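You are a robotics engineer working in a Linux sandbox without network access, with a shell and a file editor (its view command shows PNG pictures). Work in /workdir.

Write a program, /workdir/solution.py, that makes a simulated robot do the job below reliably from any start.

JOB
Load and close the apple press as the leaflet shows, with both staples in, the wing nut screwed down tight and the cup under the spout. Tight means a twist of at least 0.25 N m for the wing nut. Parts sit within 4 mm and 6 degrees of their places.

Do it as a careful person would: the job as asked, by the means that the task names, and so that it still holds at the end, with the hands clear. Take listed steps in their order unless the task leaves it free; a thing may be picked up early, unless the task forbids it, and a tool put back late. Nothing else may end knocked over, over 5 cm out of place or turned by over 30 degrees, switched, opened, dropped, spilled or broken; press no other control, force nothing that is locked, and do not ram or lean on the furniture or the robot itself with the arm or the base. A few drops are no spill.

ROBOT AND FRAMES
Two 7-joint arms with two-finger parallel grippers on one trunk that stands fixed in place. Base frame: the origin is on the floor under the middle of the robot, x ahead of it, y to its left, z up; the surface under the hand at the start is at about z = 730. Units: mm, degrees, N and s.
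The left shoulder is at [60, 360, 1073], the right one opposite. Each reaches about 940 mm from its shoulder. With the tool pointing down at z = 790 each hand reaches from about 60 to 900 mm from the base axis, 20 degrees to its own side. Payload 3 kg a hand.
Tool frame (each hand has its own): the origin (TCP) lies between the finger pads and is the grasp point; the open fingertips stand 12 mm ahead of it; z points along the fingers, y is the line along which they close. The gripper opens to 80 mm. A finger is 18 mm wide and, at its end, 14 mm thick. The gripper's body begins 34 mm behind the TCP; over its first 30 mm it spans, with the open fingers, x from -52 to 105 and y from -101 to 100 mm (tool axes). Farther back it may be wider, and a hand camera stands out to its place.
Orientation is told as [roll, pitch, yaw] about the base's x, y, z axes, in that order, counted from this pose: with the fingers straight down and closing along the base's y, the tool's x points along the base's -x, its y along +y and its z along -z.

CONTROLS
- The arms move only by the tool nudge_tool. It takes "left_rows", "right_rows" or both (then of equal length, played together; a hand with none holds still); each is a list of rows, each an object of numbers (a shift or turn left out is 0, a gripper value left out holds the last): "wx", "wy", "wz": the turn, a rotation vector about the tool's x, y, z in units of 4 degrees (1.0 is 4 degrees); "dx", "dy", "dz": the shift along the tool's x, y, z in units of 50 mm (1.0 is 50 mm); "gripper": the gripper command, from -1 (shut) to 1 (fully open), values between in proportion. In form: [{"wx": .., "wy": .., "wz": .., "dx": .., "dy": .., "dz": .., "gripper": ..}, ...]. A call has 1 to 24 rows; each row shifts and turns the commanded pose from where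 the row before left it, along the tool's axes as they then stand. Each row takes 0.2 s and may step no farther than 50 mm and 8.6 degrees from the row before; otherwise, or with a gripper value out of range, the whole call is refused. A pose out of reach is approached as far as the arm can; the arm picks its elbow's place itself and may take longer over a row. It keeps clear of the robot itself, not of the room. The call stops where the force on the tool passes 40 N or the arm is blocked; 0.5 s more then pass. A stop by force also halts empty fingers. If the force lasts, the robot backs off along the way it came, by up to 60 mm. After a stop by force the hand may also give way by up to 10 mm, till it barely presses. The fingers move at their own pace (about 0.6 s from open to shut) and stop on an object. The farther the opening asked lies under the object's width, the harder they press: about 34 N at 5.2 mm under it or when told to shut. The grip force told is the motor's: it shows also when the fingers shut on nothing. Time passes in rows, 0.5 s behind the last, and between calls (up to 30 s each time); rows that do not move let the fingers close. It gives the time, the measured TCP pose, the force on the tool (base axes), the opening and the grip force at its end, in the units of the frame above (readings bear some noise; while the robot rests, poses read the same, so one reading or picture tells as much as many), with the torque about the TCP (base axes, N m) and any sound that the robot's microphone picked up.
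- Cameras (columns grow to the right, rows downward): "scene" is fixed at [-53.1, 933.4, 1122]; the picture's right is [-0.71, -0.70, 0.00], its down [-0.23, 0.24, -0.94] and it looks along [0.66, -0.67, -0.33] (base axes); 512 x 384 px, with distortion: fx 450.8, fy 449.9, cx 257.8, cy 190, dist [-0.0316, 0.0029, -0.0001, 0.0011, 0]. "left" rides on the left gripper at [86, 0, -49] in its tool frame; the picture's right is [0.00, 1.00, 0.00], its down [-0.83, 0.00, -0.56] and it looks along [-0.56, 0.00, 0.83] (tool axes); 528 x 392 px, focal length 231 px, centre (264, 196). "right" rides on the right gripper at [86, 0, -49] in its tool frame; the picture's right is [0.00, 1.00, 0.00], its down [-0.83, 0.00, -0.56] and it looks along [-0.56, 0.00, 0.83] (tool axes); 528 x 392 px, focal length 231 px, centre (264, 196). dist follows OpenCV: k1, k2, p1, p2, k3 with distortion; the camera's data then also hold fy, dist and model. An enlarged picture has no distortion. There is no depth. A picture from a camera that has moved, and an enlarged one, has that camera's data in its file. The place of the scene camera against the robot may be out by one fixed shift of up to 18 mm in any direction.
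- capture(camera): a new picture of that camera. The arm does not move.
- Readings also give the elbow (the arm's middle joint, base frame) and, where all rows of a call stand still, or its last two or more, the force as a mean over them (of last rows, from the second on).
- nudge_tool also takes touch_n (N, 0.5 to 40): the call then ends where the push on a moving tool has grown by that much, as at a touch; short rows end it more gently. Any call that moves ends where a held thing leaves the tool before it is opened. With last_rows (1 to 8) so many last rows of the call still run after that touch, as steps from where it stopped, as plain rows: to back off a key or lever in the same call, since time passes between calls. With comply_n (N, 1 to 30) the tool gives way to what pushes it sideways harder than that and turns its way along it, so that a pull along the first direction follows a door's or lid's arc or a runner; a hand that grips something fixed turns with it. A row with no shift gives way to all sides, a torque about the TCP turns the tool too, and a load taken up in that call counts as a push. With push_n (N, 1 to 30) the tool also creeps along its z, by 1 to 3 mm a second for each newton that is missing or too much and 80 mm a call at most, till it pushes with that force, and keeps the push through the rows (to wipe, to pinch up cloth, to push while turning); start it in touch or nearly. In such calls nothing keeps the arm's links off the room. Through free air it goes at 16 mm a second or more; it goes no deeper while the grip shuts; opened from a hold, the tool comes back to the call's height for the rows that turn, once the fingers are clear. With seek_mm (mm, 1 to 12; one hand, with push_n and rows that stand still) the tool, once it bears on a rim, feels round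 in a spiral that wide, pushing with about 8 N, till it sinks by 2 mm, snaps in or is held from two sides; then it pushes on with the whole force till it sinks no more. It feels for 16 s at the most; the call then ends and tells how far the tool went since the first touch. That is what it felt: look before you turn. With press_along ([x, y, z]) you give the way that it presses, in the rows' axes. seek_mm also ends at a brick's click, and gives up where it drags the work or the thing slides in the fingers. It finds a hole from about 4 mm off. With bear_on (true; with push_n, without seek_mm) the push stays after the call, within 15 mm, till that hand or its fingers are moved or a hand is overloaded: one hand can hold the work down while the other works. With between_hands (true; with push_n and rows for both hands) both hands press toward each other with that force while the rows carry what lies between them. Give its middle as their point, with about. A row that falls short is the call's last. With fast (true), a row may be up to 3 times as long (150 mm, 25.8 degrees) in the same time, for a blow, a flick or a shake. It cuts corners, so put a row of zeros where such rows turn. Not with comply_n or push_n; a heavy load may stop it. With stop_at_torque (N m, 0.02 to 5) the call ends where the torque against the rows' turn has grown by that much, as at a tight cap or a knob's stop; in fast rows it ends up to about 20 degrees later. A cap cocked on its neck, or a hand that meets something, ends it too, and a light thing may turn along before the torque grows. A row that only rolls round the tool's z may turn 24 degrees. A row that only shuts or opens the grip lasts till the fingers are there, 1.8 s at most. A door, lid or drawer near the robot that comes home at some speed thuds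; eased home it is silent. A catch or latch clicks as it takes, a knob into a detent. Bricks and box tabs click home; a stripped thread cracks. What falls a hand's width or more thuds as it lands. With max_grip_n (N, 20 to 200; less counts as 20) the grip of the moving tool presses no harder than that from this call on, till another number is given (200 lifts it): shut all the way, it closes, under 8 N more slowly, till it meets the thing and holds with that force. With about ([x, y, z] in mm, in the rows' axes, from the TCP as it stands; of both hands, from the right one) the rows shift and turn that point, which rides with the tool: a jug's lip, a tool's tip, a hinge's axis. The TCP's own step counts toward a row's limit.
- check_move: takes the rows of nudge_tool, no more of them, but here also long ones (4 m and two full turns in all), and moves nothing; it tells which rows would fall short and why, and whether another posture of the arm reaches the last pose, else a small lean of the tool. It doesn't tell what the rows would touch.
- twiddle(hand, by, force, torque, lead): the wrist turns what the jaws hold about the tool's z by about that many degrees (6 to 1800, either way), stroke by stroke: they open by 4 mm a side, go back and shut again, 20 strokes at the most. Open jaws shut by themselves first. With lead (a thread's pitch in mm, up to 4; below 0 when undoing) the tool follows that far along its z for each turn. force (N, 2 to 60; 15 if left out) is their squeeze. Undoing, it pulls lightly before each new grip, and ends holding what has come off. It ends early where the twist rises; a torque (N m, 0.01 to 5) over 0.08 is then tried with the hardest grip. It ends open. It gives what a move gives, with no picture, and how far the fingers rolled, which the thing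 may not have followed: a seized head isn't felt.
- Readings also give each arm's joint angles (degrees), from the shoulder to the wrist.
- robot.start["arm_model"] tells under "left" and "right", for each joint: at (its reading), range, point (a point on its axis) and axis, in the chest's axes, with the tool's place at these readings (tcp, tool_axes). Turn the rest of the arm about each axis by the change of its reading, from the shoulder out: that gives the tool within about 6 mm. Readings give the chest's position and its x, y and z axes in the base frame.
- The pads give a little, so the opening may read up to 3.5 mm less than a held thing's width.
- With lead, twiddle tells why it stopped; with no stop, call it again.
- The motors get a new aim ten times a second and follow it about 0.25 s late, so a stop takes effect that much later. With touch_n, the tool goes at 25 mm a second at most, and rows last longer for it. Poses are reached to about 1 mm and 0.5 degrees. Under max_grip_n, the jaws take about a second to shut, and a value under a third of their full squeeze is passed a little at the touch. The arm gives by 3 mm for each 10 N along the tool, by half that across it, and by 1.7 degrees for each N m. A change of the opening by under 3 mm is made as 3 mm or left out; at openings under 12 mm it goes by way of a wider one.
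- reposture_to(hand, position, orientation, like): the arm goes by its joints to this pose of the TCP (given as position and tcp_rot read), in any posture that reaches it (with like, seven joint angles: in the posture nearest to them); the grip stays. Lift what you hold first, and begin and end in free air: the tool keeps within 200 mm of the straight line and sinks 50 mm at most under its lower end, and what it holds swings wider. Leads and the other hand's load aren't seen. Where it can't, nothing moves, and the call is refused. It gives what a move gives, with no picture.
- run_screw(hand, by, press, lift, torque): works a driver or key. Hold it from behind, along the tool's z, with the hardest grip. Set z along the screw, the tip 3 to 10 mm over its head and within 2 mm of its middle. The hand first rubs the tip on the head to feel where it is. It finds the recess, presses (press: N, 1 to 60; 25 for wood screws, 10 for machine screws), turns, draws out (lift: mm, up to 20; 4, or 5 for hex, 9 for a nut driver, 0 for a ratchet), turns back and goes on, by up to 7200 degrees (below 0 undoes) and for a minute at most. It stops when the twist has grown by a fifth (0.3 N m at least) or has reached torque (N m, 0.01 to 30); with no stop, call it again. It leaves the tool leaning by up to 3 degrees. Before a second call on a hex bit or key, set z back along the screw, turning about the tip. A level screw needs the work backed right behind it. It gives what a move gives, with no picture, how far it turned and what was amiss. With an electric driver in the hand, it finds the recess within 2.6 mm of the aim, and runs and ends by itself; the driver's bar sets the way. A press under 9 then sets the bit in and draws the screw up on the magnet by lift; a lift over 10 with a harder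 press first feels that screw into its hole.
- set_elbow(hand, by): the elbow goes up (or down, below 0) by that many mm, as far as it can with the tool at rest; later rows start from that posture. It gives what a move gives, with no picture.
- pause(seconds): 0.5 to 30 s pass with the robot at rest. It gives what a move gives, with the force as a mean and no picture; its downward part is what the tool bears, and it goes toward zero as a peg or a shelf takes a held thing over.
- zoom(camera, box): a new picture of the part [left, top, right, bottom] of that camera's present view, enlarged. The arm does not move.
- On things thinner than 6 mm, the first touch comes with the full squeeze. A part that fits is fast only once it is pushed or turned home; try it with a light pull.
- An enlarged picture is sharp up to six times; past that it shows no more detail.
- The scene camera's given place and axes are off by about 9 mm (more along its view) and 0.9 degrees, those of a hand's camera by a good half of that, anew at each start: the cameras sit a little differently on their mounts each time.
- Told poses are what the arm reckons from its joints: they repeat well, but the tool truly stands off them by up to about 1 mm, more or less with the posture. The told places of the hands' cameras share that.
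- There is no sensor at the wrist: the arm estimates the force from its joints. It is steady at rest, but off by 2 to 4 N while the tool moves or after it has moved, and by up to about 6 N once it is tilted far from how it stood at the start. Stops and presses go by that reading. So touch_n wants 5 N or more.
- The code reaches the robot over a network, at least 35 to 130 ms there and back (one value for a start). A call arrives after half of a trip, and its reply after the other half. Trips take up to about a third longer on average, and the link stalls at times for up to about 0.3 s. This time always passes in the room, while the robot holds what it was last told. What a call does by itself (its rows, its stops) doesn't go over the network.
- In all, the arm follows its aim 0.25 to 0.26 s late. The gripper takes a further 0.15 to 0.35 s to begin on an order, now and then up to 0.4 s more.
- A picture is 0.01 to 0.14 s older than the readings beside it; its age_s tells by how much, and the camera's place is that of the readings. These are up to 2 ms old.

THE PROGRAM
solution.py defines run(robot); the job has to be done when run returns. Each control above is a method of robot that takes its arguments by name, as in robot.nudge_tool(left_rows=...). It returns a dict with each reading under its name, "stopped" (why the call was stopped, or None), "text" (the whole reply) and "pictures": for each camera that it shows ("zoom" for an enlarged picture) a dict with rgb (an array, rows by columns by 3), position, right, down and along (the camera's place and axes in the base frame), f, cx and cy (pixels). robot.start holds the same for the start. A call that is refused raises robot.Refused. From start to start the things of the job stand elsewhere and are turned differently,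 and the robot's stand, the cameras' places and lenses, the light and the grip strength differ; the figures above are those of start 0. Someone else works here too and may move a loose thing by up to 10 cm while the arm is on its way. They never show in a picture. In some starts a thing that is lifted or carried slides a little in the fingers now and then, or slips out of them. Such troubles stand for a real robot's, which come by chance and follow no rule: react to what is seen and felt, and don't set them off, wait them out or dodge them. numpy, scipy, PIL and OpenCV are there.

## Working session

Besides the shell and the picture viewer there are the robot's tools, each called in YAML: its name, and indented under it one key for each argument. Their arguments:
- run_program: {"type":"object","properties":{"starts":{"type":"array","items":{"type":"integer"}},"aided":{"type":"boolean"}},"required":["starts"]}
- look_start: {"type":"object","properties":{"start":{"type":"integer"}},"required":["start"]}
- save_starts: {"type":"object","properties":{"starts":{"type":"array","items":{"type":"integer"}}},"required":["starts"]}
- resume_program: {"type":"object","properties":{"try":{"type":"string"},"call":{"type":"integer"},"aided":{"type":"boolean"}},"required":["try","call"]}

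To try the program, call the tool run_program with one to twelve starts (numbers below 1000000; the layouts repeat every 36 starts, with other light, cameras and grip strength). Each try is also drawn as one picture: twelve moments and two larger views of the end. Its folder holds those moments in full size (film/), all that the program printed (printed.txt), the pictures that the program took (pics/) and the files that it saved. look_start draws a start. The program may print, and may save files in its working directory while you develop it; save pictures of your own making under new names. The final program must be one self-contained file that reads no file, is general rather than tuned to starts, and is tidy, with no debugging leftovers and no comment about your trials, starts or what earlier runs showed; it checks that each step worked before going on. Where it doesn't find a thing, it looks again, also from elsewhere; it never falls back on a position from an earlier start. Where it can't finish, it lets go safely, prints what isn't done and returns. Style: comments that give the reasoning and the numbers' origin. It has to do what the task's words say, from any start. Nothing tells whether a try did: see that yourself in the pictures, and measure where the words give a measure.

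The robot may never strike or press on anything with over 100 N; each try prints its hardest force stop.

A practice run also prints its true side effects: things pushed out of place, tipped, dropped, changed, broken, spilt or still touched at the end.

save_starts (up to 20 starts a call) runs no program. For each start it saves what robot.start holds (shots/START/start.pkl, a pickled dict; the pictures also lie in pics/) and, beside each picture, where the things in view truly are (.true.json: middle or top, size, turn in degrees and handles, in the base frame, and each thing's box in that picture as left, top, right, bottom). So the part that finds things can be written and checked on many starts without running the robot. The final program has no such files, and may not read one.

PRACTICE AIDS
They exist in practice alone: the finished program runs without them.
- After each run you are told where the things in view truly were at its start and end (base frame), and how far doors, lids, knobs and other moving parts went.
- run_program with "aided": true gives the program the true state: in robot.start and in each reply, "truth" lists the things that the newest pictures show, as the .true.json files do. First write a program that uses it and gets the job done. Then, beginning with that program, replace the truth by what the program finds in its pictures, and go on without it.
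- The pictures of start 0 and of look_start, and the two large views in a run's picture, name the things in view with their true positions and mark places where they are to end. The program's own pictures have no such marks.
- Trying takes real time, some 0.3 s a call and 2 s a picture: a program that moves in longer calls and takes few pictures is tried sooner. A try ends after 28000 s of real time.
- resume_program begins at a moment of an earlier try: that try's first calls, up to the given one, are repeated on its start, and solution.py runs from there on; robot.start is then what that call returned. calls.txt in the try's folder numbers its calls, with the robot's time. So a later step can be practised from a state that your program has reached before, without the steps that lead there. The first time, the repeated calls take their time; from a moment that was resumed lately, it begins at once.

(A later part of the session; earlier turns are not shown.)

```bash
cd /workdir && cat dev/src/30_planning.py dev/src/40_hands.py
```

```text
# ---------------------------------------------------------------- reach and room

WRIST = 207.0  # behind the TCP, from the arm's model


class Arm:
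    """The arm's kinematics from robot.start["arm_model"], for many postures at a time."""

    def __init__(self, start, hand):
        model = start["arm_model"][hand]
        chest = frame(start["chest position"], np.array(start["chest axes"]).T)
        self.at = np.array(model["at"], float)
        self.low, self.high = np.array(model["range"], float).T
        self.low[3] = 36  # the elbow's bend at which the arm is fully stretched
        self.points = apply(chest, model["point"])
        self.axes = np.array(model["axis"]) @ chest[:3, :3].T
        self.axes /= norm(self.axes, axis=1)[:, None]
        self.tool = chest @ frame(model["tcp"], Rotation.from_matrix(np.array(model["tool_axes"]).T).as_matrix())
        self.shoulder = self.points[0]
        self.columns = np.array([apply(chest, start["arm_model"][side]["point"][0])[:2] for side in HANDS])
        self.easy = np.array([0, 10, 0, 110, 0, 70, (self.low[6] + self.high[6]) / 2])

    def forward(self, joints):
        """The tool's frame, and a point and the direction of each joint's axis."""
        turn, shift = np.tile(np.eye(3), (len(joints), 1, 1)), np.zeros((len(joints), 3))
        points, axes = [], []
        for point, axis, angle in zip(self.points, self.axes, np.radians(joints - self.at).T):
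            points.append(turn @ point + shift)
            axes.append(turn @ axis)
            cross = np.cross(np.eye(3), axis)
            turn = turn @ (np.eye(3) + np.sin(angle)[:, None, None] * cross
                           + (1 - np.cos(angle))[:, None, None] * (cross @ cross))
            shift = points[-1] - turn @ point
        tool = np.tile(np.eye(4), (len(joints), 1, 1))
        tool[:, :3, :3], tool[:, :3, 3] = turn @ self.tool[:3, :3], turn @ self.tool[:3, 3] + shift
        return tool, np.stack(points, 1), np.stack(axes, 1)

    def clear(self, tools):
        """Whether hand and wrist keep off the columns, 180 mm thick, that the two arms stand on."""
        probes = np.array([[0, 100, -70], [0, -100, -70], [110, 0, -50], [0, 0, -WRIST], [0, 0, -WRIST - 70]])
        points = np.einsum("nij,kj->nki", tools[:, :2, :3], probes) + tools[:, None, :2, 3]
        return (norm(points[:, :, None] - self.columns, axis=3).min(2) > [135, 135, 135, 195, 185]).all(1)

    def approach(self, joints, goals, rounds, relax=0.0):
        """Damped least squares towards the goals; relax eases the posture meanwhile.

        Gives the joints and what is left of the way in mm (a degree counts as 5 mm).
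        """
        for left in range(rounds, -1, -1):
            tool, points, axes = self.forward(joints)
            turn = Rotation.from_matrix(goals[:, :3, :3] @ tool[:, :3, :3].transpose(0, 2, 1)).as_rotvec()
            error = np.hstack([(goals[:, :3, 3] - tool[:, :3, 3]) / 300, turn])
            if left == 0:
                return joints, np.where(self.clear(goals), 300 * norm(error, axis=1), np.inf)
            jacobian = np.concatenate([np.cross(axes, tool[:, None, :3, 3] - points) / 300, axes], 2)
            stuck = np.minimum(joints - self.low, self.high - joints) < 0.5
            pull = np.zeros_like(joints)
            if left > 3:
                near = np.clip(25 - (joints - self.low), 0, 25) - np.clip(25 - (self.high - joints), 0, 25)
                pull = relax * np.radians((self.easy - joints) * [0.1, 0.3, 1, 0, 0.15, 0.1, 0] + near)
            weighted = jacobian * np.where(stuck, 0.1, 1)[..., None]
            wanted = error - np.einsum("nji,nj->ni", jacobian, pull)
            gram = jacobian.transpose(0, 2, 1) @ weighted + 3e-4 * np.eye(6)
            step = np.degrees(pull + (weighted @ np.linalg.solve(gram, wanted[..., None]))[..., 0])
            step *= np.minimum(1, 20 / (np.abs(step).max(1, keepdims=True) + 1e-9))
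            joints = np.clip(joints + step, self.low, self.high)

    def strain(self, joints, miss):
        """0 for an easy posture, more towards the joints' ends, infinite for a pose out of reach."""
        room = np.minimum(joints - self.low, self.high - joints)
        tight = (np.clip(1 - room / [25, 25, 25, 22, 25, 25, 25], 0, 1) ** 2).max(-1)
        elbow_out = np.abs(np.sin(np.radians(joints[..., 1])) * np.sin(np.radians(joints[..., 2])))
        cost = 3 * tight + 1.5 * elbow_out + (joints[..., 4] / 120) ** 2
        return np.where((miss < 1.5) & (room.min(-1) > 1.5), cost, np.inf)

    def solve(self, goals):
        """An elbow-up posture for each goal, and its strain."""
        goals = np.asarray(goals)
        wrist = goals[:, :3, 3] - WRIST * goals[:, :3, 2] - self.shoulder
        bearing = np.degrees(np.arctan2(wrist[:, 1], wrist[:, 0]))
        heading = np.degrees(np.arctan2(-goals[:, 0, 1], goals[:, 1, 1]))
        seed = np.tile(self.easy, (len(goals), 1))
        seed[:, 0] = bearing * np.sign(self.axes[0, 2])
        seed[:, 6] += wrap((heading - bearing) * np.sign(self.axes[6, 2]) - self.easy[6])
        joints, miss = self.approach(np.clip(seed, self.low + 5, self.high - 5), goals, 30, relax=0.3)
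        return joints, self.strain(joints, miss)

    def follow(self, joints, paths):
        """The last postures and all strains along paths of frames, moving as little as the robot's control does."""
        strains = []
        for goals in np.asarray(paths).transpose(1, 0, 2, 3):
            joints, miss = self.approach(joints, goals, 3)
            strains.append(self.strain(joints, miss))
        return joints, np.stack(strains, 1)

    def gate(self, pose):
        """A frame turned like this one, within easy reach and 110 mm above the screw."""
        wrist = (pose[:3, 3] - WRIST * pose[:3, 2] - self.shoulder)[:2]
        pull = wrist * (np.clip(norm(wrist), 330, 520) / norm(wrist) - 1)
        return shifted(at_height(pose, TABLE + SCREW_TOP + 110), *pull)


class Relief:
    """The heights of all things over a grid. Grips come and go vertically, so this is all they need."""

    CELL = 2.0
    CORNER = np.array([-200.0, -1100.0])
    SHAPE = (750, 1250)

    def __init__(self, things):
        self.heights = np.full(self.SHAPE, TABLE, np.float32)
        self.grown = {}
        for thing in things:
            for solid in thing.kind.shape.solids:
                self.add(solid, thing.pose)

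    def add(self, solid, pose):
        cells = (apply(pose, solid.corners)[:, :2] - self.CORNER) / self.CELL
        low = np.clip(np.floor(cells.min(0)).astype(int), 0, self.SHAPE)
        high = np.clip(np.ceil(cells.max(0)).astype(int) + 1, 0, self.SHAPE)
        grid = np.mgrid[low[0]:high[0], low[1]:high[1]].transpose(1, 2, 0) * self.CELL + self.CORNER
        planes = solid.planes @ inv(pose)
        level = -(grid @ planes[:, :2].T + planes[:, 3]) / (planes[:, 2] + 1e-9)
        top, bottom = level[..., planes[:, 2] >= -1e-9].min(-1), level[..., planes[:, 2] < -1e-9].max(-1)
        patch = self.heights[low[0]:high[0], low[1]:high[1]]
        np.maximum(patch, np.where(top >= bottom, top, 0), out=patch, casting="unsafe")

    def clearance(self, poses, points, margin):
        """For each pose, how high its points stay above all that is within margin of them sideways."""
        if margin not in self.grown:
            size = 2 * int(round(margin / self.CELL)) + 1
            self.grown[margin] = cv2.dilate(self.heights, cv2.getStructuringElement(cv2.MORPH_ELLIPSE, (size, size)))
        gaps = []
        for pose in poses:
            moved = apply(pose, points)
            i, j = np.clip(np.rint((moved[:, :2] - self.CORNER) / self.CELL), 0, np.subtract(self.SHAPE, 1)).T
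            gaps.append((moved[:, 2] - self.grown[margin][i.astype(int), j.astype(int)]).min())
        return np.array(gaps)

    def crowding(self, tool, opening):
        """0 where the hand has ample room, more where it has little, infinite where it does not fit."""
        if (self.clearance([tool], finger_points(opening), 0)[0] < 0.5
                or self.clearance([tool], HOUSING_POINTS, 2)[0] < 2):
            return np.inf
        tight = [self.clearance([tool], finger_points(opening), 2)[0] < 0.5,
                 self.clearance([tool], HOUSING_POINTS, 6)[0] < 4,
                 self.clearance([tool], HOUSING_POINTS, 12)[0] < 4]
        return float(np.dot(tight, [1.0, 1.0, 0.4]))


# ---------------------------------------------------------------- planning a transfer

HOVER = 60.0  # the look before a grip is taken from this far above it
RELEASE = 8.0  # the jaws open by this much to let go
OPENINGS = (26.0, 12.0)  # and by this much more than the part's width to take it
DETOUR = 2.5  # the cost of putting a part down on the way, on the scale of strain and crowding


class Goal:
    """A pose for the part, with the way in to it in the base frame; place is None on the table."""

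    def __init__(self, pose, place=None, stand=None):
        self.pose, self.place = pose, place
        self.entry = stand[:3, :2] @ place.entry if place else np.zeros(3)
        self.rise = place.rise if place else 20.0
        self.fall = place.fall if place else 0.0

    def above(self):
        return shifted(self.pose, z=self.rise)

    def outside(self):
        return shifted(self.above(), *self.entry)


@dataclass
class Plan:
    """One transfer: a hand takes a thing with a grip and carries it to a goal."""

    hand: str
    thing: Thing
    grip: Grip
    opening: float
    goal: Goal
    cost: float
    turn: float = 0.0  # about the vertical, while carrying
    strain: float = 0.0
    joints: np.ndarray = None  # at the start of the path
    path: list = None  # of the tool, from above the grip to the release


def level_way(start, end, turn, count=12):
    """Frames on a straight line, turning about the vertical by about turn degrees."""
    rest = upright(0, 0, 0, -turn) @ end
    return [frame(start[:3, 3] + share * (end[:3, 3] - start[:3, 3]),
                  rot([0, 0, share * turn]) @ between(start, rest, share)[:3, :3])
            for share in np.linspace(0, 1, count + 1)]


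def turns_between(start, end):
    """The turns about the vertical that lead from one tool frame to the other, the short one first."""
    turn = yaw_of(frame(axes=end[:3, :3] @ start[:3, :3].T))
    return [turn] + ([turn - np.sign(turn) * 360] if abs(turn) > 25 else [])


def way_over(relief, start, end, turn, load):
    """Up, across and down again, 16 mm clear of all things with the hand and the points of its load."""
    steps = int(max(norm(end[:2, 3] - start[:2, 3]) / 25, abs(turn) / 10)) + 2
    across = level_way(at_height(start, 0), at_height(end, 0), turn, steps)
    height = 16 - relief.clearance(across, np.vstack([HOUSING_POINTS, load]), 16).min()
    return level_way(*(at_height(pose, max(pose[2, 3], height)) for pose in (start, end)), turn) + [end]


def load_of(kind, held, width):
    """The points of the fingers and of what they hold, in the tool's frame."""
    return np.vstack([apply(held, kind.points), finger_points(width)])


class Planner:
    """Picks hand, grip and way. A choice is a pair of a hand and a grip."""

    def __init__(self, arms):
        self.arms = arms

    def strains(self, choices, tools):
        """For each choice, the worst strain among its tool frames."""
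        strains = np.full(len(choices), np.inf)
        for hand, arm in self.arms.items():
            own = [i for i, choice in enumerate(choices) if choice[0] == hand]
            if own:
                strains[own] = arm.solve(np.concatenate([tools[i] for i in own]))[1].reshape(len(own), -1).max(1)
        return strains

    def takes(self, poses, choices, relief):
        """For a part at each of the poses, {choice: (opening, cost)} of the choices that fit."""
        options, tools = [], []
        for index, pose in enumerate(poses):
            fits = {grip: self.opening(pose, grip, relief) for grip in {grip: None for _, grip in choices}}
            for choice in choices:
                if fits[choice[1]]:
                    options.append((index, choice, *fits[choice[1]]))
                    tools.append([shifted(pose @ choice[1].tool, z=z) for z in (0, HOVER)])
        found = [{} for _ in poses]
        for (index, choice, opening, cost), strain in zip(options, self.strains([o[1] for o in options], tools)):
            if np.isfinite(strain):
                found[index][choice] = opening, cost + strain
        return found

    @staticmethod
    def opening(pose, grip, relief):
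        """The widest opening with which the grip fits, and its cost; None if it does not fit."""
        for extra in OPENINGS:
            # A rolled grip meets the part with the pads' edges, so it needs the full opening.
            opening = 80.0 if grip.roll else min(80.0, grip.width + extra)
            cost = relief.crowding(pose @ grip.tool, opening)
            if np.isfinite(cost):
                return opening, grip.cost + cost + (OPENINGS[0] - extra) / 20
        return None

    def gives(self, goals, choices, relief):
        """{choice: [(goal, cost)]} of the choices that can put a part down at one of the goals."""
        options, tools = [], []
        for goal in goals:
            fits = {grip: relief.crowding(shifted(goal.pose @ grip.seated, z=goal.fall), grip.width + RELEASE)
                    for grip in {grip: None for _, grip in choices} if grip.exact or not goal.place}
            for choice in choices:
                if np.isfinite(fits.get(choice[1], np.inf)):
                    options.append((choice, goal, fits[choice[1]]))
                    tools.append([goal.pose @ choice[1].seated, shifted(goal.outside() @ choice[1].seated, z=30)])
        found = {}
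        for (choice, goal, cost), strain in zip(options, self.strains([o[0] for o in options], tools)):
            if np.isfinite(strain):
                found.setdefault(choice, []).append((goal, cost + strain))
        return found

    @staticmethod
    def pair(thing, takes, gives):
        return [Plan(choice[0], thing, choice[1], opening, goal, cost + more)
                for choice, (opening, cost) in takes.items() for goal, more in gives.get(choice, [])]

    def route(self, plans, others, tries=30):
        """Those of the cheapest plans whose whole path the arm can follow, the best first.

        others(thing) gives the relief of all things but that one.
        """
        routed = []
        for hand, arm in self.arms.items():
            tried = []
            for plan in sorted((plan for plan in plans if plan.hand == hand), key=lambda plan: plan.cost)[:tries]:
                seated = plan.grip.seated
                take, give = plan.thing.pose @ plan.grip.tool, plan.goal.outside() @ seated
                load = load_of(plan.thing.kind, inv(seated), plan.grip.width)
                for turn in turns_between(take, give):
                    way = way_over(others(plan.thing), shifted(take, z=HOVER), give, turn, load)
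                    path = [shifted(take, z=HOVER), take, between(take, way[0], 0.5), *way,
                            plan.goal.above() @ seated, plan.goal.pose @ seated]
                    tried.append(replace(plan, turn=turn, path=path))
            if tried:
                starts, _ = arm.solve([plan.path[0] for plan in tried])
                strains = arm.follow(starts, [plan.path for plan in tried])[1].max(1)
                routed += [replace(plan, joints=start, strain=strain, cost=plan.cost + strain + abs(plan.turn) / 360)
                           for plan, start, strain in zip(tried, starts, strains) if np.isfinite(strain)]
        return sorted(routed, key=lambda plan: plan.cost)

    def via_table(self, thing, takes, gives, spots, others):
        """The first legs of transfers in which the thing is put down on one of the spots and taken anew."""
        kind, relief = thing.kind, others(thing)
        onward = {choice: min(cost for _, cost in found) for choice, found in gives.items()}
        first = best_choices({choice: cost for choice, (_, cost) in takes.items()})
        second = best_choices(onward)
        goals = [Goal(upright(*spot, TABLE, yaw) @ frame(-kind.shape.middle * [1, 1, 0]))
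                 for spot in spots for yaw in range(0, kind.period or 30, 30)]
        rest = {}
        for goal, retakes in zip(goals, self.takes([goal.pose for goal in goals], second, relief)):
            if retakes:
                rest[goal] = min(cost + onward[choice] for choice, (_, cost) in retakes.items())
        plans = self.pair(thing, takes, self.gives(list(rest), first, relief))
        return self.route([replace(plan, cost=plan.cost + rest[plan.goal] + DETOUR) for plan in plans], others)


def best_choices(costs, count=4):
    """The cheapest few choices of each hand."""
    ranked = sorted(costs, key=costs.get)
    return [choice for hand in HANDS for choice in [choice for choice in ranked if choice[0] == hand][:count]]


def free_spots(relief, known, radius, count=16):
    """Spots on the table, spread out and with the most room first.

    known are points that surely lie on the table; the spots stay within their hull.
    """
    free = np.zeros(Relief.SHAPE, np.uint8)
    hull = cv2.convexHull(np.int32((np.array(known) - Relief.CORNER) / Relief.CELL)[:, ::-1].copy())
    cv2.fillConvexPoly(free, hull, 1)
    room = np.minimum(cv2.distanceTransform(np.uint8(relief.heights <= TABLE), cv2.DIST_L2, 5) * Relief.CELL,
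                      radius + 90) * free
    spots = []
    while len(spots) < count and room.max() > radius + 12:
        i, j = np.unravel_index(room.argmax(), room.shape)
        spots.append(np.array([i, j]) * Relief.CELL + Relief.CORNER)
        cv2.circle(room, (int(j), int(i)), int(110 / Relief.CELL), 0, -1)
    return spots


# ---------------------------------------------------------------- moving the hands

class Link:
    """The robot, with the latest of each reading."""

    def __init__(self, robot):
        self.robot, self.readings = robot, dict(robot.start)

    def call(self, tool, **arguments):
        try:
            reply = getattr(self.robot, tool)(**arguments)
        except self.robot.Refused as refusal:
            raise Trouble(f"{tool} was refused: {refusal}") from None
        self.readings.update(reply)
        return reply


def rows_along(start, way, step, turn):
    """Rows from start through the frames of the way, at most step mm and turn degrees each."""
    rows = []
    for goal in way:
        distance, angle = apart(start, goal)
        count = int(np.ceil(max(distance / step, angle / turn, 1e-6)))
        poses = [between(start, goal, k / count) for k in range(count + 1)]
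        for before, after in zip(poses, poses[1:]):
            change = inv(before) @ after
            values = map(float, [*change[:3, 3] / 50, *rotvec(change[:3, :3]) / 4])
            rows.append(dict(zip(("dx", "dy", "dz", "wx", "wy", "wz"), values)))
        start = goal
    return rows


class Hand:
    TOUCH = 7.0  # clear of the 2 to 4 N by which the force of a moving arm is off

    def __init__(self, link, name):
        self.link, self.name = link, name
        self.arm = Arm(link.readings, name)

    def reading(self, key):
        return np.array(self.link.readings[f"{self.name}_{key}"], float)

    @property
    def pose(self):
        axes = Rotation.from_euler("xyz", self.reading("tcp_rot"), degrees=True).as_matrix() @ DOWN
        return frame(self.reading("position"), axes)

    @property
    def joints(self):
        return self.reading("joint angles")

    @property
    def width(self):
        return float(self.reading("grip_width"))

    def play(self, rows, **options):
        """Plays any number of rows and tells why they stopped, if they did."""
        for first in range(0, len(rows), 24):
            stopped = self.link.call("nudge_tool", **{f"{self.name}_rows": rows[first:first + 24]}, **options)["stopped"]
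            if stopped:
                return stopped
        return None

    def move(self, *way, step=40.0, turn=8.0):
        stopped = self.play(rows_along(self.pose, way, step, turn))
        distance, angle = apart(self.pose, way[-1])
        if stopped or distance > 8 or angle > 3:
            raise Trouble(f"the {self.name} hand ended {distance:.0f} mm short ({stopped or 'out of reach'})")

    def feel(self, goal, step=5.0, touch=TOUCH):
        """Moves gently towards the goal and tells whether something was touched on the way."""
        return bool(self.play(rows_along(self.pose, [goal], step, 2.0), touch_n=touch))

    def settle(self, goal):
        """The joints stick by up to 1 mm; a few more steps take that out."""
        for _ in range(3):
            distance, angle = apart(self.pose, goal)
            if distance < 0.45 and angle < 0.35:
                return
            self.move(goal, step=10.0, turn=3.0)

    def reaches(self, way):
        reply = self.link.call("check_move", **{f"{self.name}_rows": rows_along(self.pose, way, 1000.0, 90.0)})
        return "every row is in reach" in reply["text"]

    def reposture(self, goal, joints):
        angles = Rotation.from_matrix(goal[:3, :3] @ DOWN).as_euler("xyz", degrees=True)
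        self.link.call("reposture_to", hand=self.name, position=goal[:3, 3].tolist(),
                       orientation=angles.tolist(), like=joints.tolist())

    def jaws(self, opening):
        self.play([{"gripper": float(np.clip(opening / 40 - 1, -1, 1))}])
```

```bash
cd /workdir && cat dev/src/50_vision.py && cat dev/phys.py dev/e1.py
```

```text
# ---------------------------------------------------------------- measuring in pictures

DRAWS = np.vstack([np.zeros(6), np.random.default_rng(0).normal(size=(799, 6))])  # trial steps of a search


def sample(image, pixels):
    """The image's values at an array of pixels; 0 outside it."""
    shape = pixels.shape[:-1] + image.shape[2:]
    if not pixels.size:
        return np.zeros(shape)
    return cv2.remap(image, np.float32(pixels).reshape(len(pixels), -1, 2), None, cv2.INTER_LINEAR).reshape(shape)


def doubled(normals):
    """Directions with their angle doubled, so that both signs of a contrast count alike."""
    x, y = normals[..., 0], normals[..., 1]
    return np.stack([x * x - y * y, 2 * x * y], -1)


def edges_of(colours):
    """Two fields of doubled directions: the edges' energy, and thin edges of strength 0 to 1."""
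    dx, dy = (cv2.Sobel(colours, cv2.CV_32F, *order) / 8 for order in ((1, 0), (0, 1)))
    energy = np.dstack([(dx * dx - dy * dy).sum(2), (2 * dx * dy).sum(2)])
    size = norm(energy, axis=2) + 1e-6
    slope, angle = np.sqrt(size), np.arctan2(energy[..., 1], energy[..., 0]) / 2
    crest = cv2.Canny(np.int16(100 * slope * np.cos(angle)), np.int16(100 * slope * np.sin(angle)), 1, 1, L2gradient=True)
    return energy, energy * ((crest > 0) * strength(slope, cv2.GaussianBlur(colours[..., 0], (0, 0), 2)) / size)[..., None]


def strength(slope, brightness):
    """0 for the grain and the table's mottling (under 1.5 % a pixel), 1 for a plain edge (5 %)."""
    return np.clip((slope / (brightness + 30) - 0.015) / 0.035, 0, 1)


def spread_out(thin, blur):
    """Thin edges blurred so that they keep their strength in their middle."""
    return cv2.GaussianBlur(thin, (0, 0), blur) * np.float32(blur * np.sqrt(2 * np.pi))


def tints_of(rgb):
    """Red against green and green against blue, as logarithms: shade hardly changes them."""
    logs = np.log(rgb + 6)
    return logs[..., :2] - logs[..., 1:]


class Camera:
    """How a hand camera truly sits against its told place, and the tint of the table in it."""

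    def __init__(self):
        self.pose = np.eye(4)
        self.tint = None


class View:
    """A hand camera's picture, with the fingers that stand in it."""

    def __init__(self, picture, camera, tool, opening):
        self.camera, self.tool = camera, tool
        self.fingers = [Thing(FINGERTIP, tool @ upright(0, 0, 0, yaw) @ frame((0, opening / 2, 0))) for yaw in (0, 180)]
        axes = np.array([picture["right"], picture["down"], picture["along"]]).T
        self.told = frame(picture["position"], Rotation.from_matrix(axes).as_matrix())
        self.focal, self.centre = picture["f"], np.array([picture["cx"], picture["cy"]]) - 0.5
        rgb = cv2.GaussianBlur(np.float32(picture["rgb"]), (0, 0), 0.8)
        self.tints = cv2.GaussianBlur(tints_of(rgb), (0, 0), 1.0)
        self.colours = rgb @ np.float32([[0.33, 1.2, 0], [0.34, -1.35, 1.2], [0.33, 0, -1.45]])
        self.energy, self.thin = edges_of(self.colours)
        self.blurred = {}
        # inside leaves out the border and the gripper's body, which reaches in from below.
        self.inside = np.pad(np.ones(np.subtract(rgb.shape[:2], 6), np.float32), 3)
        cv2.fillConvexPoly(self.inside, self.hull(apply(tool, box(-20, 20, -100, 100, -60, -34))), 0)
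        self.free = self.without(self.inside, self.fingers, 1.2)

    @property
    def pose(self):
        return self.told @ self.camera.pose

    def hull(self, points):
        return cv2.convexHull(np.int32(np.rint(self.project(points))))

    def without(self, mask, things, rim):
        """The mask, cleared where the things are and rim mm around them."""
        mask = mask.copy()
        for thing in things:
            for solid in thing.kind.shape.solids:
                corners = apply(thing.pose, solid.corners[:, None] + rim * box(-1, 1, -1, 1, -1, 1)).reshape(-1, 3)
                if apply(inv(self.pose), corners)[:, 2].max() > 0:
                    cv2.fillConvexPoly(mask, self.hull(corners), 0)
        return mask

    def project(self, points):
        local = apply(inv(self.pose), points)
        return local[..., :2] / np.maximum(local[..., 2:], 1.0) * self.focal + self.centre

    def rates(self, points, pivot):
        """How the points' pixels move with three shifts (per mm) and three turns (per degree) of the pivot."""
        axes = self.pose[:3, :3].T @ pivot[:3, :3]
        local = apply(inv(self.pose), points)
        turns = np.cross(axes.T, (local - apply(inv(self.pose), pivot[:3, 3]))[:, None]) * np.radians(1)
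        moves = np.concatenate([np.broadcast_to(axes.T, turns.shape), turns], 1) / local[:, None, 2:]
        return self.focal * (moves[..., :2] - moves[..., 2:] * (local[:, :2] / local[:, 2:])[:, None])

    def trace(self, thing, scene):
        """What is in sight of a thing's outline: points some 3 pixels apart, their pixels and normals."""
        eye = self.pose[:3, 3]
        points, directions = thing.kind.shape.outline(apply(inv(thing.pose), eye), 3 / self.focal)
        points, directions = apply(thing.pose, points), directions @ thing.pose[:3, :3].T
        seen = sample(self.inside if thing.kind is FINGERTIP else self.free, self.project(points)) > 0.99
        for other in scene:
            if other is not thing and seen.any():
                seen[seen] = ~other.hides(eye, points[seen])
        points, pixels = points[seen], self.project(points[seen])
        normals = (self.project(points + 0.1 * directions[seen]) - pixels)[:, ::-1] * [1, -1]
        return points, pixels, normals / (norm(normals, axis=1)[:, None] + 1e-9)

    def agreement(self, pixels, normals, blur):
        """How well edges within about blur pixels run across the normals, summed over the last axis."""
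        if blur not in self.blurred:
            self.blurred[blur] = spread_out(self.thin, blur)
        return np.clip((sample(self.blurred[blur], pixels) * doubled(normals)).sum(-1), 0, 1).sum(-1)

    def edges(self, pixels, normals, reach):
        """How far along each normal the likeliest edge within reach lies, and its strength."""
        steps = np.arange(-int(reach) - 2.0, int(reach) + 3)
        across = pixels[:, None] + steps[:, None] * normals[:, None]
        along = np.array([-1.5, 0, 1.5])[:, None] * (normals[:, ::-1] * [1, -1])[:, None, None]
        energy = sample(self.energy, across[:, :, None] + along).mean(2)
        slope = np.sqrt(np.maximum((energy * doubled(normals)[:, None]).sum(2), 0))
        before, peak, after = slope[:, :-2], slope[:, 1:-1], slope[:, 2:]
        places = steps[1:-1] + np.clip(0.5 * (after - before) / np.maximum(2 * peak - before - after, 1e-6), -0.5, 0.5)
        strong = strength(peak, sample(self.colours, across[:, 1:-1])[..., 0]) * ((peak >= before) & (peak > after))
        best = np.arange(len(pixels)), (strong * peak ** 0.3 * np.exp(-(places / reach) ** 2)).argmax(1)
        return places[best], strong[best]

    def likeness(self, kind):
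        """0 to 1: the kind's hue within some 20 degrees, at half its saturation or more; for print, many edges."""
        if kind.tint is None:
            return np.minimum(cv2.GaussianBlur(norm(self.thin, axis=2), (0, 0), 7) * 12, 1)
        tint = (self.tints - self.camera.tint) @ np.complex64([1, 1j]) / complex(*kind.tint)
        return np.float32(np.exp(-(np.angle(tint, deg=True) / 22) ** 2) * np.clip((np.abs(tint) - 0.25) / 0.35, 0, 1))


class Body:
    """Things, or a camera, that may be off as one: by about spread, three shifts and three turns of the pivot."""

    def __init__(self, members, spread, pivot=None):
        self.members, self.spread = members, np.array(spread, float)
        self.pivot = frame(members[0].middle()) if pivot is None else pivot
        self.moved = np.zeros(6)  # in units of the spread

    def move(self, step):
        change = self.pivot @ twist(step * self.spread) @ inv(self.pivot)
        for member in self.members:
            member.pose = change @ member.pose
        self.pivot = change @ self.pivot
        self.moved += step


def level(shift, turn):
    """The spread of a thing that stands on something level."""
    return shift, shift, 0, 0, 0, turn


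def mount(camera):
    """The task gives a hand camera's place and axes as off by about 5 mm and 0.5 degrees."""
    return Body([camera], (3, 3, 3, 0.35, 0.35, 0.35), camera.pose)


def sightings(views, bodies, scene):
    """For each outline that the bodies move: its view, pixels and normals, and the pixels' rates."""
    slots = {member: k for k, body in enumerate(bodies) for member in body.members}
    spreads = np.array([body.spread for body in bodies])[..., None]
    for view in views:
        for thing in [member for member in slots if isinstance(member, Thing)] + view.fingers * (view.camera in slots):
            points, pixels, normals = view.trace(thing, scene)
            if len(points):
                rates = np.zeros((len(points), len(bodies), 6, 2))
                if thing in slots:
                    rates[:, slots[thing]] = view.rates(points, bodies[slots[thing]].pivot)
                if view.camera in slots:
                    rates[:, slots[view.camera]] = -view.rates(points, view.pose)
                yield view, pixels, normals, (rates * spreads).reshape(len(points), -1, 2)


def search(views, body, scene):
    """Moves the body, coarse to fine, to where its outline meets the most edges."""
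    for share in (1.0, 0.4, 0.15):
        steps, score, count = share * DRAWS * (body.spread > 0), 0.0, 1e-6
        for view, pixels, normals, rates in sightings(views, [body], scene):
            blur = 1.5 * 2 ** np.clip(np.rint(np.log2(share * np.median(norm(rates, axis=(1, 2))) / 5)), 0, 3)
            score += view.agreement(pixels[::3] + np.tensordot(steps, rates[::3], (1, 1)), normals[::3], blur)
            count += len(pixels[::3])
        body.move(steps[np.argmax(score / count - 0.004 * ((body.moved + steps) ** 2).sum(1))])


def refine(views, bodies, scene, reaches=(3.0, 2.0, 1.5)):
    """Least squares of the outlines against the nearest edges, for all bodies together."""
    for reach in reaches:
        rows = np.vstack([np.zeros((0, 6 * len(bodies) + 2))] + [
            np.column_stack([np.einsum("nki,ni->nk", rates, normals), *view.edges(pixels, normals, reach)])
            for view, pixels, normals, rates in sightings(views, bodies, scene)])
        rates, offsets, weights = rows[:, :-2], rows[:, -2], rows[:, -1]
        moved = np.concatenate([body.moved for body in bodies])
        step = np.zeros_like(moved)
        for _ in range(5):
            # Neighbouring points share the model's errors, so each counts as 2 pixels unsure.
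            weighted = rates.T * weights / (1 + (2 * (offsets - rates @ step) / reach) ** 2) ** 2 / 2.0 ** 2
            step = np.linalg.solve(weighted @ rates + np.eye(len(step)), weighted @ offsets - moved)
        for body, part in zip(bodies, step.reshape(-1, 6)):
            body.move(part)


def fit(views, body, scene):
    search(views, body, scene)
    refine(views, [body], scene)


def support(views, thing, scene):
    """The share of the thing's outline in sight that lies on edges, and the number of its points."""
    found, count = 0.0, 0
    for view in views:
        _, pixels, normals = view.trace(thing, scene)
        if len(pixels):
            offsets, weights = view.edges(pixels, normals, 2.0)
            found += weights @ np.exp(-(offsets / 1.5) ** 2)
            count += len(pixels)
    return found / max(count, 1), count


# ---------------------------------------------------------------- finding things

CELL = 3.0  # of the maps from above: about two pixels in the survey
WORKSPACE = np.array([[150.0, -660.0], [1050.0, 1020.0]])  # the corners of what the hands reach over the table


def grid_over(window, z):
    x, y = np.meshgrid(*(np.arange(low, high, CELL) for low, high in window.T))
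    return np.dstack([x, y, np.full_like(x, z)])


def overhead(views, masks, layers, grid):
    """The mean of the views' layers over a level grid. What lies at that height lines up, all else blurs."""
    total, weights = 0.0, 0.1
    for view, mask in zip(views, masks):
        pixels, rays = view.project(grid), grid - view.pose[:3, 3]
        weight = (sample(mask, pixels) * (rays[..., 2] / norm(rays, axis=2)) ** 2)[..., None]
        total, weights = total + weight * layers(view, pixels), weights + weight
    return np.float32(total / weights)


def table_tint(views):
    """Most of what the survey sees in the middle of the workspace is bare table."""
    grid = grid_over(WORKSPACE + [[150, 310], [-150, -420]], TABLE)
    return np.median(np.vstack([sample(view.tints, view.project(grid))[sample(view.free, view.project(grid)) > 0]
                                for view in views]), 0)


def table_outline(views):
    """The hull of the largest patch that has the table's tint."""
    grid = grid_over(WORKSPACE, TABLE)
    bare = overhead(views, [view.free for view in views], lambda view, pixels: norm(
        sample(view.tints, pixels) - view.camera.tint, axis=2, keepdims=True) < 0.06, grid)[..., 0] > 0.6
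    bare = cv2.morphologyEx(np.uint8(bare), cv2.MORPH_OPEN, np.ones((7, 7)))
    patches = cv2.findContours(bare, cv2.RETR_EXTERNAL, cv2.CHAIN_APPROX_SIMPLE)[0]
    return cv2.convexHull(max(patches, key=cv2.contourArea))[:, 0] * CELL + WORKSPACE[0]


def stencil(kind, pose, z):
    """A section of the part to match against maps of its colour and of edges; a perfect match gives 2."""
    size = CELL * int(kind.shape.radius / CELL + 5)
    grid = grid_over(np.array([[-size, -size], [size + 1, size + 1]]), z)
    inside = np.float32(kind.shape.holds(apply(inv(pose), grid), 1.2))
    around = cv2.dilate(inside, np.ones((7, 7))) - cv2.dilate(inside, np.ones((3, 3)))
    rim = edges_of(cv2.GaussianBlur(inside, (0, 0), 0.8)[..., None].repeat(3, 2))[0]
    return np.dstack([inside / inside.sum() - 0.6 * around / around.sum(), rim / norm(rim, axis=2).sum()])


def guesses(views, kind, known, table):
    """The likeliest frames of a part of this kind within the table's outline, with their scores."""
    poses = [upright(0, 0, 0, yaw) @ frame(-kind.shape.middle * [1, 1, 0]) for yaw in range(0, kind.period or 10, 10)]
    masks = [view.without(view.free, known, 2.0) for view in views]
    likeness = {view: view.likeness(kind) for view in views}

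    def layers(view, pixels):
        return np.dstack([sample(likeness[view], pixels), spread_out(edges_of(sample(view.colours, pixels))[1], 1.2)])

    scores = 0.0
    for z in kind.levels:
        maps = overhead(views, masks, layers, grid_over(WORKSPACE, TABLE + z))
        inside = cv2.fillConvexPoly(np.zeros(maps.shape[:2], np.uint8), np.int32((table - WORKSPACE[0]) / CELL), 1)
        stencils = [stencil(kind, pose, z) for pose in poses]
        maps = cv2.copyMakeBorder(maps * cv2.erode(inside, np.ones((7, 7)))[..., None],
                                  *[len(stencils[0]) // 2] * 4, cv2.BORDER_CONSTANT)
        scores += np.array([cv2.matchTemplate(maps, one, cv2.TM_CCORR) for one in stencils]) / len(kind.levels)
    for _ in range(2 * kind.count + 4):
        turn, row, column = np.unravel_index(scores.argmax(), scores.shape)
        yield scores.max(), shifted(poses[turn], *(WORKSPACE[0] + CELL * np.array([column, row])), TABLE)
        scores[np.arange(turn - 4, turn + 5) % len(poses), max(row - 6, 0):row + 7, max(column - 6, 0):column + 7] = 0


def overlap(first, second):
    """Whether two things would reach into each other."""
    return second.kind.shape.holds(apply(inv(second.pose) @ first.pose, first.kind.points), 0.5).mean() > 0.06


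def find(views, kind, known, table):
    """The things of this kind that the views show besides the known ones, the surest first."""
    ranked = []
    for score, pose in guesses(views, kind, known, table):
        guess = Thing(kind, pose)
        search(views, Body([guess], level(8, 6 if kind.period else 0)), known)
        # A basket half also matches well when it is turned by one stave.
        for turn in (0, STAVE_PITCH, -STAVE_PITCH) if kind is BASKET else (0,):
            thing = Thing(kind, guess.pose @ upright(0, 0, 0, turn))
            refine(views, [Body([thing], level(4, 4 if kind.period else 0))], known)
            share, count = support(views, thing, known)
            ranked.append((share * count / (count + 15) + 0.4 * score, thing))
            thing.dbg = score, share, count
    found = []
    for score, thing in sorted(ranked, key=lambda pair: -pair[0]):
        if not any(overlap(thing, other) for other in known + found):
            found.append(thing)
            thing.score = score
    return found


import pickle, time
KN={'press stand':(STAND,(40,0)),'basket half':(BASKET,(0,44)),'pomace bag':(BAG,(0,43.5)),'press board':(BOARD,(0,37.7)),'basket staple':(STAPLE,(0,0)),'press block':(BLOCK,(0,0)),'thrust plate':(PLATE,(0,0)),'juice cup':(CUP,(0,0)),'wing nut':(NUT,(0,0)),'leaflet':(LEAFLET,(0,0))}
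def tpose(t):
    k,c=KN[t['name']]
    return upright(t['centre'][0],t['centre'][1],t['foot_top_z'][0],t['yaw'])@frame((-c[0],-c[1],0))
LOG=[]
class LogLink(Link):
    def call(self,tool,**a):
        r=super().call(tool,**a)
        LOG.append((tool,a,dict(r)))
        if r.get('stopped'): print('   [%d] stopped:'%len(LOG),r['stopped'])
        for line in r['text'].split('\n'):
            if 'sound' in line.lower() or 'heard' in line.lower(): print('   [%d]'%len(LOG),line)
        return r
def f1(v): return np.round(np.array(v,float),1).tolist()
class Phys:
    def __init__(self,robot):
        self.link=LogLink(robot); self.hands={n:Hand(self.link,n) for n in HANDS}
        self.planner=Planner({n:h.arm for n,h in self.hands.items()})
        self.things=[]; self.parked=set(); self.merge(robot.start['truth']); self.notes=[]
    def merge(self,truth):
        for t in truth:
            if t['name'] in KN:
                k=KN[t['name']][0]; p=tpose(t)
                if not any(x.kind is k and norm(x.pose[:3,3]-p[:3,3])<15 for x in self.things): self.things.append(Thing(k,p))
    def relief(self,without=None): return Relief([t for t in self.things if t is not without])
    def travel(self,hand,path,joints=None,strain=None):
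        relief,load,arm=self.relief(),finger_points(80),hand.arm
        if joints is None:
            (joints,),(strain,)=arm.solve(path[:1])
        ways=[way_over(relief,hand.pose,path[0],turn,load) for turn in turns_between(hand.pose,path[0])]
        strains=arm.follow(np.tile(hand.joints,(len(ways),1)),[way+path for way in ways])[1]
        worst=np.where(np.isfinite(strains).all(1),strains[:,-len(path):].max(1),np.inf)
        self.parked.discard(hand.name)
        if worst.min()<strain+0.4:
            return hand.move(*ways[worst.argmin()])
        hand.move(*way_over(relief,hand.pose,arm.gate(hand.pose),0,load))
        gate=arm.gate(path[0]); way=way_over(relief,gate,path[0],0,load)
        hand.reposture(gate,arm.follow(joints[None],[way[::-1]])[0][0])
        hand.move(*way)
    def park(self,hand):
        if hand.name not in self.parked:
            side=np.sign(hand.arm.shoulder[1])
            self.travel(hand,[frame((270,620*side,1100),tool_axes(50*side,0))])
            self.parked.add(hand.name)
    def look(self,hand,thing,tag,guess=None):
        r=self.link.call('capture',camera=hand.name)
        guess=thing.pose if guess is None else guess
        c=[t for t in r['truth'] if t['name'] in KN and KN[t['name']][0] is thing.kind]
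        self.notes.append((len(LOG),tag,hand.name,thing.kind.name,guess,[(t.kind.name,t.pose.copy()) for t in self.things],hand.pose,hand.width))
        if not c: print('   ',tag,'not seen'); return guess
        t=min(c,key=lambda t:norm(tpose(t)[:3,3]-guess[:3,3])); p=tpose(t)
        if thing.kind.period: p=p@upright(0,0,0,round((yaw_of(guess)-yaw_of(p))/thing.kind.period)*thing.kind.period)
        else: p=frame(p[:3,3],guess[:3,:3])
        d=inv(guess)@p
        print('   ',len(LOG),tag,'dev',f1(d[:3,3]),'yaw',f1(yaw_of(d)),'tilt',t['tilt'],'z',t['foot_top_z'],'F',f1(hand.reading('wrist_force')),'w',hand.width,'t',self.link.readings['time_s'])
        if tag in('around','lifted','outside','above','down') and (norm(d[:3,3])>3.5 or t['tilt']>2): print('    SLID?',tag)
        for x in r['truth']:
            if x['name'] in KN and x['name']!='leaflet' and x is not t:
                q=tpose(x); near=min((y for y in self.things if y.kind is KN[x['name']][0]),key=lambda y:norm(y.pose[:3,3]-q[:3,3]))
                if norm(near.pose[:3,3]-q[:3,3])>6 and near is not thing and near.place is None:
                    print('    OTHER MOVED',x['name'],f1(q[:3,3]-near.pose[:3,3]),f1(wrap(yaw_of(q)-yaw_of(near.pose)))); near.pose=q
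        return p
    banned=set()
    def choose(self,todo,staged):
        pl=self.planner; kind=todo[0].kind; cand=[t for t in self.things if t.kind is kind and t.place is None]
        rel=self.relief(); cache={}
        def without(t):
            if t not in cache: cache[t]=self.relief(t)
            return cache[t]
        goals=[Goal(self.stand.pose@p,pc,self.stand.pose) for pc in todo for p in pc.poses()]
        gives=pl.gives(goals,kind.choices,rel)
        takes=dict(zip(cand,pl.takes([t.pose for t in cand],kind.choices,rel)))
        plans=pl.route([p for t in cand for p in pl.pair(t,takes[t],gives)],without)
        if not plans or plans[0].cost>6.5:
            for t in cand:
                if t not in staged and takes[t] and gives:
                    plans+=pl.via_table(t,takes[t],gives,free_spots(without(t),self.known,kind.shape.radius),without)
            plans.sort(key=lambda p:p.cost)
        return [p for p in plans if (p.hand,p.grip,p.thing) not in self.banned][0]
    def transfer(self,plan,stop_before=False):
        hand=self.hands[plan.hand]; thing,grip,goal=plan.thing,plan.grip,plan.goal
        print(len(LOG),'==',thing.kind.name,plan.hand,'lean',grip.lean,'cost',round(plan.cost,1),'place' if goal.place else 'table',f1(goal.pose[:3,3]),'grip',f1(grip.tool[:3,3]))
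        self.park(self.hands[HANDS[1-HANDS.index(plan.hand)]])
        self.travel(hand,plan.path,plan.joints,plan.strain)
        print('    joints',f1(hand.joints),'planned',f1(plan.joints),'reach',ok:=hand.reaches(plan.path[1:]))
        if not ok:
            print('    UNREACHABLE',LOG[-1][2]['text']); self.banned.add((plan.hand,plan.grip,plan.thing)); return 'again'
        hand.jaws(plan.opening)
        z=thing.pose[2,3]; old=thing.pose; thing.pose=at_height(self.look(hand,thing,'hover'),z)
        if apart(old,thing.pose)[0]>5: print('    MOVED',apart(old,thing.pose)); return 'again'
        tool=thing.pose@grip.tool
        hand.move(shifted(tool,z=HOVER-15))
        if hand.feel(tool): raise Trouble('touch on descent')
        hand.settle(tool)
        self.look(hand,thing,'around')
        hand.jaws(0); print('    width',hand.width,'expected',grip.width,'force',hand.reading('grip_force'))
        held=inv(grip.seated) if not grip.exact else inv(hand.pose)@thing.pose
        hand.move(shifted(hand.pose,z=40),step=12)
        self.look(hand,thing,'lifted',hand.pose@held)
        hand.move(*way_over(self.relief(thing),hand.pose,goal.outside()@inv(held),plan.turn,load_of(thing.kind,held,grip.width)),step=30,turn=7)
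        p=self.look(hand,thing,'outside',hand.pose@held)
        if thing.kind not in (STAPLE,): held=inv(hand.pose)@at_height(p,(hand.pose@held)[2,3])
        tool=goal.pose@inv(held)
        hand.move(shifted(tool,z=goal.rise),step=15); hand.settle(shifted(tool,z=goal.rise))
        self.look(hand,thing,'above',goal.above())
        if stop_before: return hand,tool
        touched=hand.feel(shifted(tool,z=6),step=4) or hand.feel(shifted(tool,z=-12),step=1.2)
        print('    touched',touched,'dz',f1(hand.pose[:3,3]-tool[:3,3]))
        self.look(hand,thing,'down',goal.pose)
        hand.jaws(hand.width+RELEASE+2)
        self.look(hand,thing,'open',goal.pose)
        hand.move(shifted(hand.pose,z=HOVER),step=15)
        thing.pose=self.look(hand,thing,'left',goal.pose); thing.place=goal.place
    def setup(self):
        st=[t for t in self.things if t.kind is STAPLE]
        p=(st[0].pose[:3,3]+st[1].pose[:3,3])/2; self.things.append(Thing(HOLDER,upright(p[0],p[1],730,yaw_of(st[0].pose))))
        self.stand=[t for t in self.things if t.kind is STAND][0]
        self.known=[t.middle()[:2] for t in self.things if t.kind is not LEAFLET]
        print([(t.kind.name,f1(t.pose[:3,3]),f1(yaw_of(t.pose))) for t in self.things])
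    def steps(self,steps):
        for step in steps:
            todo=list(step); staged=set()
            while todo:
                plan=self.choose(todo,staged)
                if self.transfer(plan)=='again': continue
                if plan.goal.place: todo.remove(plan.goal.place)
                else: staged.add(plan.thing)
    def save(self):
        pickle.dump((LOG,self.notes),open('log.pkl','wb'))
SURVEY={'left':[(680,250,0,0),(640,600,25,0),(430,620,70,20),(450,200,-60,20),(560,400,-160,20)],
        'right':[(680,-300,0,0),(640,-60,25,0),(450,-380,-70,20),(450,-60,60,20),(560,-200,160,20)]}
def run(robot):
    job=Phys(robot)
    try:
        for name in ('right','left'):
            hand=job.hands[name]; hand.move(at_height(hand.pose,1100))
        job.park(job.hands['left'])
        for name in ('right','left'):
            hand=job.hands[name]
            for x,y,heading,lean in SURVEY[name]:
                job.travel(hand,[frame((x,y,1090),tool_axes(heading,lean))]); r=job.link.call('capture',camera=name); job.merge(r['truth'])
                job.notes.append((len(LOG),'survey',name,None,None,[],hand.pose,hand.width))
            job.park(hand)
        if not any(t.kind is LEAFLET for t in job.things): print('no leaflet truth'); job.things.append(Thing(LEAFLET,upright(917,-100,730,-90)))
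        job.setup()
        steps=leaflet_steps(); job.steps(steps[:7]+steps[8:])
        for h in job.hands.values(): job.park(h)
    except (Trouble,IndexError) as e:
        print('TROUBLE',e); print(LOG[-1][2]['text'][-500:])
        for n,h in job.hands.items():
            r=job.link.call('capture',camera=n); print([(t['name'],t['centre'],t['yaw'],t['tilt']) for t in r['truth'] if t['tilt']>3])
    finally: job.save()
```

```bash
cd /workdir && cat tmp/p1.py dev/lay.py dev/logs.py tmp/v6.py dev/build.sh; ls runs
```

```text
import sys,time; sys.path.insert(0,'/workdir/dev')
from lay import *
for i in map(int,sys.argv[1:]):
    t0=time.time()
    th,start=layout(i); pl=Planner({h:Arm(start,h) for h in HANDS}); stand=[t for t in th if t.kind is STAND][0]
    known=[t.middle()[:2] for t in th]
    out=[]
    for step in leaflet_steps():
        todo=list(step); staged=set()
        while todo:
            kind=todo[0].kind; cand=[t for t in th if t.kind is kind and t.place is None]
            if not cand: break
            rel=Relief(th); cache={}
            def without(t):
                if t not in cache: cache[t]=Relief([x for x in th if x is not t])
                return cache[t]
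            goals=[Goal(stand.pose@p,pc,stand.pose) for pc in todo for p in pc.poses()]
            gives=pl.gives(goals,kind.choices,rel)
            takes=dict(zip(cand,pl.takes([t.pose for t in cand],kind.choices,rel)))
            plans=pl.route([p for t in cand for p in pl.pair(t,takes[t],gives)],without)
            if not plans or plans[0].cost>6.5:
                for t in cand:
                    if t not in staged and takes[t] and gives:
                        plans+=pl.via_table(t,takes[t],gives,free_spots(without(t),known,kind.shape.radius),without)
                plans.sort(key=lambda p:p.cost)
            if plans:
                p=plans[0]; out.append(f"{kind.name[:4]}{'' if p.goal.place else '>T'}:{p.hand[0]}{p.grip.lean}{'' if p.grip.exact else '~'}/{p.cost:.1f}")
                t,g=p.thing,p.goal
            else:
                t=cand[0];g=goals[0]
                mt=min([c for o,c in takes[t].values()],default=99); mg=min([c for v in gives.values() for _,c in v],default=99)
                out.append(f"{kind.name[:4].upper()}[take {mt:.1f} give {mg:.1f}]")
            t.pose=g.pose;t.place=g.place
            if g.place: todo.remove(g.place)
            else: staged.add(t)
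    print(i,round(time.time()-t0),' '.join(out),flush=True)
import sys,pickle; sys.path.insert(0,'/workdir/dev')
from press import *
KN={'press stand':(STAND,(40,0)),'basket half':(BASKET,(0,44)),'pomace bag':(BAG,(0,43.5)),'press board':(BOARD,(0,37.7)),'basket staple':(STAPLE,(0,0)),'press block':(BLOCK,(0,0)),'thrust plate':(PLATE,(0,0)),'juice cup':(CUP,(0,0)),'wing nut':(NUT,(0,0)),'staple holder':(HOLDER,(0,0)),'leaflet':(LEAFLET,(0,0))}
def thing(t):
    k,c=KN[t['name']]
    return Thing(k,upright(t['centre'][0],t['centre'][1],t['foot_top_z'][0],t['yaw'])@frame((-c[0],-c[1],0)))
L=pickle.load(open('/workdir/tmp/layouts.pkl','rb'))
def layout(i):
    th=[thing(t) for t in L[i%36]]
    st=[t for t in th if t.kind is STAPLE]
    if len(st)==2:
        p=(st[0].pose[:3,3]+st[1].pose[:3,3])/2; th.append(Thing(HOLDER,upright(p[0],p[1],730,yaw_of(st[0].pose))))
    return th,pickle.load(open(f'/workdir/shots/{i}/start.pkl','rb'))
import sys,pickle,glob; sys.path.insert(0,'/workdir/dev')
from lay import *
def load(run):
    return pickle.load(open(glob.glob(f'/workdir/runs/{run}*/log.pkl')[0],'rb'))
def montage(ims,cols,name='/workdir/tmp/a.png',gamma=0.75):
    ims=[(255*(np.asarray(i)[...,::-1]/255.)**gamma).astype(np.uint8) for i in ims]
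    while len(ims)%cols: ims.append(np.zeros_like(ims[0]))
    cv2.imwrite(name,np.vstack([np.hstack(ims[i:i+cols]) for i in range(0,len(ims),cols)]))
def label(im,t):
    im=np.ascontiguousarray(im).copy(); cv2.putText(im,str(t),(3,14),0,0.5,(255,255,0),1); return im
def things_in(truths):
    th=[]
    for tr in truths:
        for t in tr:
            if t['name'] in KN:
                x=thing(t)
                if not any(y.kind is x.kind and norm(y.middle()-x.middle())<15 for y in th): th.append(x)
    st=[t for t in th if t.kind is STAPLE]
    if len(st)==2:
        p=(st[0].pose[:3,3]+st[1].pose[:3,3])/2; th.append(Thing(HOLDER,upright(p[0],p[1],730,yaw_of(st[0].pose))))
    return th
def survey(LOG,notes):
    ns=[n for n in notes if n[1]=='survey']
    return [(n[2],LOG[n[0]-1][2]['pictures'][n[2]],n[6],n[7]) for n in ns],things_in([LOG[n[0]-1][2]['truth'] for n in ns])
def draw(view,things,scene=None,scale=2,gamma=0.8):
    im=cv2.resize(view.rgb,None,fx=scale,fy=scale,interpolation=cv2.INTER_CUBIC).copy()
    im=(255*(im/255.)**gamma).astype(np.uint8)
    m=cv2.resize(view.free,None,fx=scale,fy=scale)<0.5; im[m]=(im[m]*0.8+[0,0,50]).astype(np.uint8)
    for t in things:
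        P,px,n=view.trace(t,things if scene is None else scene)
        for u in px: cv2.circle(im,tuple(int(x) for x in np.round(((u+.5)*scale-.5)*4)),4,(0,255,0),-1,cv2.LINE_AA,2)
    return im
def mkview(pic,cam,tool,w):
    v=View(pic,cam,tool,w); v.rgb=pic['rgb']; return v
def f1(v,n=1): return np.round(np.array(v,float),n).tolist()
def six(T): return np.r_[T[:3,3],rotvec(T[:3,:3])]
RUNS=['018_start%d'%s for s in (40,41,42,43,44,45,47,48)]
def shots(LOG,notes,cams,tags=None,kinds=None):
    holder=[t for t in survey(LOG,notes)[1] if t.kind is HOLDER]
    for n in notes:
        if (tags is None or n[1] in tags) and (kinds is None or n[3] in kinds):
            r=LOG[n[0]-1][2]; th=[]
            for t in r['truth']:
                if t['name'] in KN:
                    x=thing(t); x.tilt=t['tilt']; x.truth=t; th.append(x)
            for h in holder: h.tilt=0
            yield n,mkview(r['pictures'][n[2]],cams[n[2]],n[6],n[7]),th+holder
def refcams(run):
    d=pickle.load(open('/workdir/tmp/refcams.pkl','rb'))[run]; cams={h:Camera() for h in HANDS}
    for h in HANDS: cams[h].pose=d[h]
    return cams
import sys,time; sys.path.insert(0,'dev')
from logs import *
TC=apply(inv(CAMERA),[0,0,0])
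for s in sys.argv[1:]:
    run=f'018_start{s}'; LOG,notes=load(run); ref=refcams(run); t0=time.time()
    pics,th=survey(LOG,notes); cams={h:Camera() for h in HANDS}
    def cerr(): return [f1(CAMERA[:3,:3]@(apply(cams[h].pose,TC)-apply(ref[h].pose,TC))) for h in HANDS]
    for h,c in cams.items(): fit([mkview(p,c,T,w) for hh,p,T,w in pics if hh==h][:2],mount(c),[]); fit([mkview(p,c,T,w) for hh,p,T,w in pics if hh==h][:2],mount(c),[])
    print(s,'fingers',cerr())
    V=[mkview(p,cams[h],T,w) for h,p,T,w in pics]
    for c in cams.values(): c.tint=table_tint([v for v in V if v.camera is c])
    table=table_outline(V); known=[]
    for kind in (STAND,PLATE,NUT,BOARD,LEAFLET,HOLDER,BASKET,BAG,BLOCK,CUP):
        F=find(V,kind,known,table); out=[]
        for x in F[:kind.count+1]:
            c=[t for t in th if t.kind is kind]; m=x.middle(); T=x.pose; tag='%.2f[%.2f %.2f %d]'%(x.score,*x.dbg)
            if c:
                t=min(c,key=lambda t:norm(t.middle()-m)); e=norm(t.middle()-m); a=wrap(yaw_of(T)-yaw_of(t.pose),kind.period) if kind.period else 0
                out.append(tag+('*(%d,%d)'%(e,a) if e<15 and abs(a)<20 else '~' if e<40 else ''))
            else: out.append(tag+'(%d,%d,%d)'%(m[0],m[1],yaw_of(T)))
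        known+=F[:kind.count]
        if kind in (BOARD,CUP): refine(V,[Body([t],level(5,5)) for t in known]+[mount(c) for c in cams.values()],known,(4,3,2,1.5))
        if kind in (LEAFLET,BASKET,BLOCK): print('  ',kind.name,*out)
    print('   bundle',cerr(),'%.0fs'%(time.time()-t0),f1(table.min(0)),f1(table.max(0)))
    if s=='41': montage([draw(V[i],known,scale=1) for i in range(10)],4)
#!/bin/bash
cd /workdir; cat dev/src/*.py > dev/press.py; cat dev/press.py $1 > solution.py; python3 -m py_compile solution.py
002_start1
003_start3
005_start3
006_start3
007_start3
008_start3
009_start3
010_start3
011_start3
012_start3
013_start3
014_start3
015_start3
016_start3
017_start3
018_start40
018_start41
018_start42
018_start43
018_start44
018_start45
018_start47
018_start48
```

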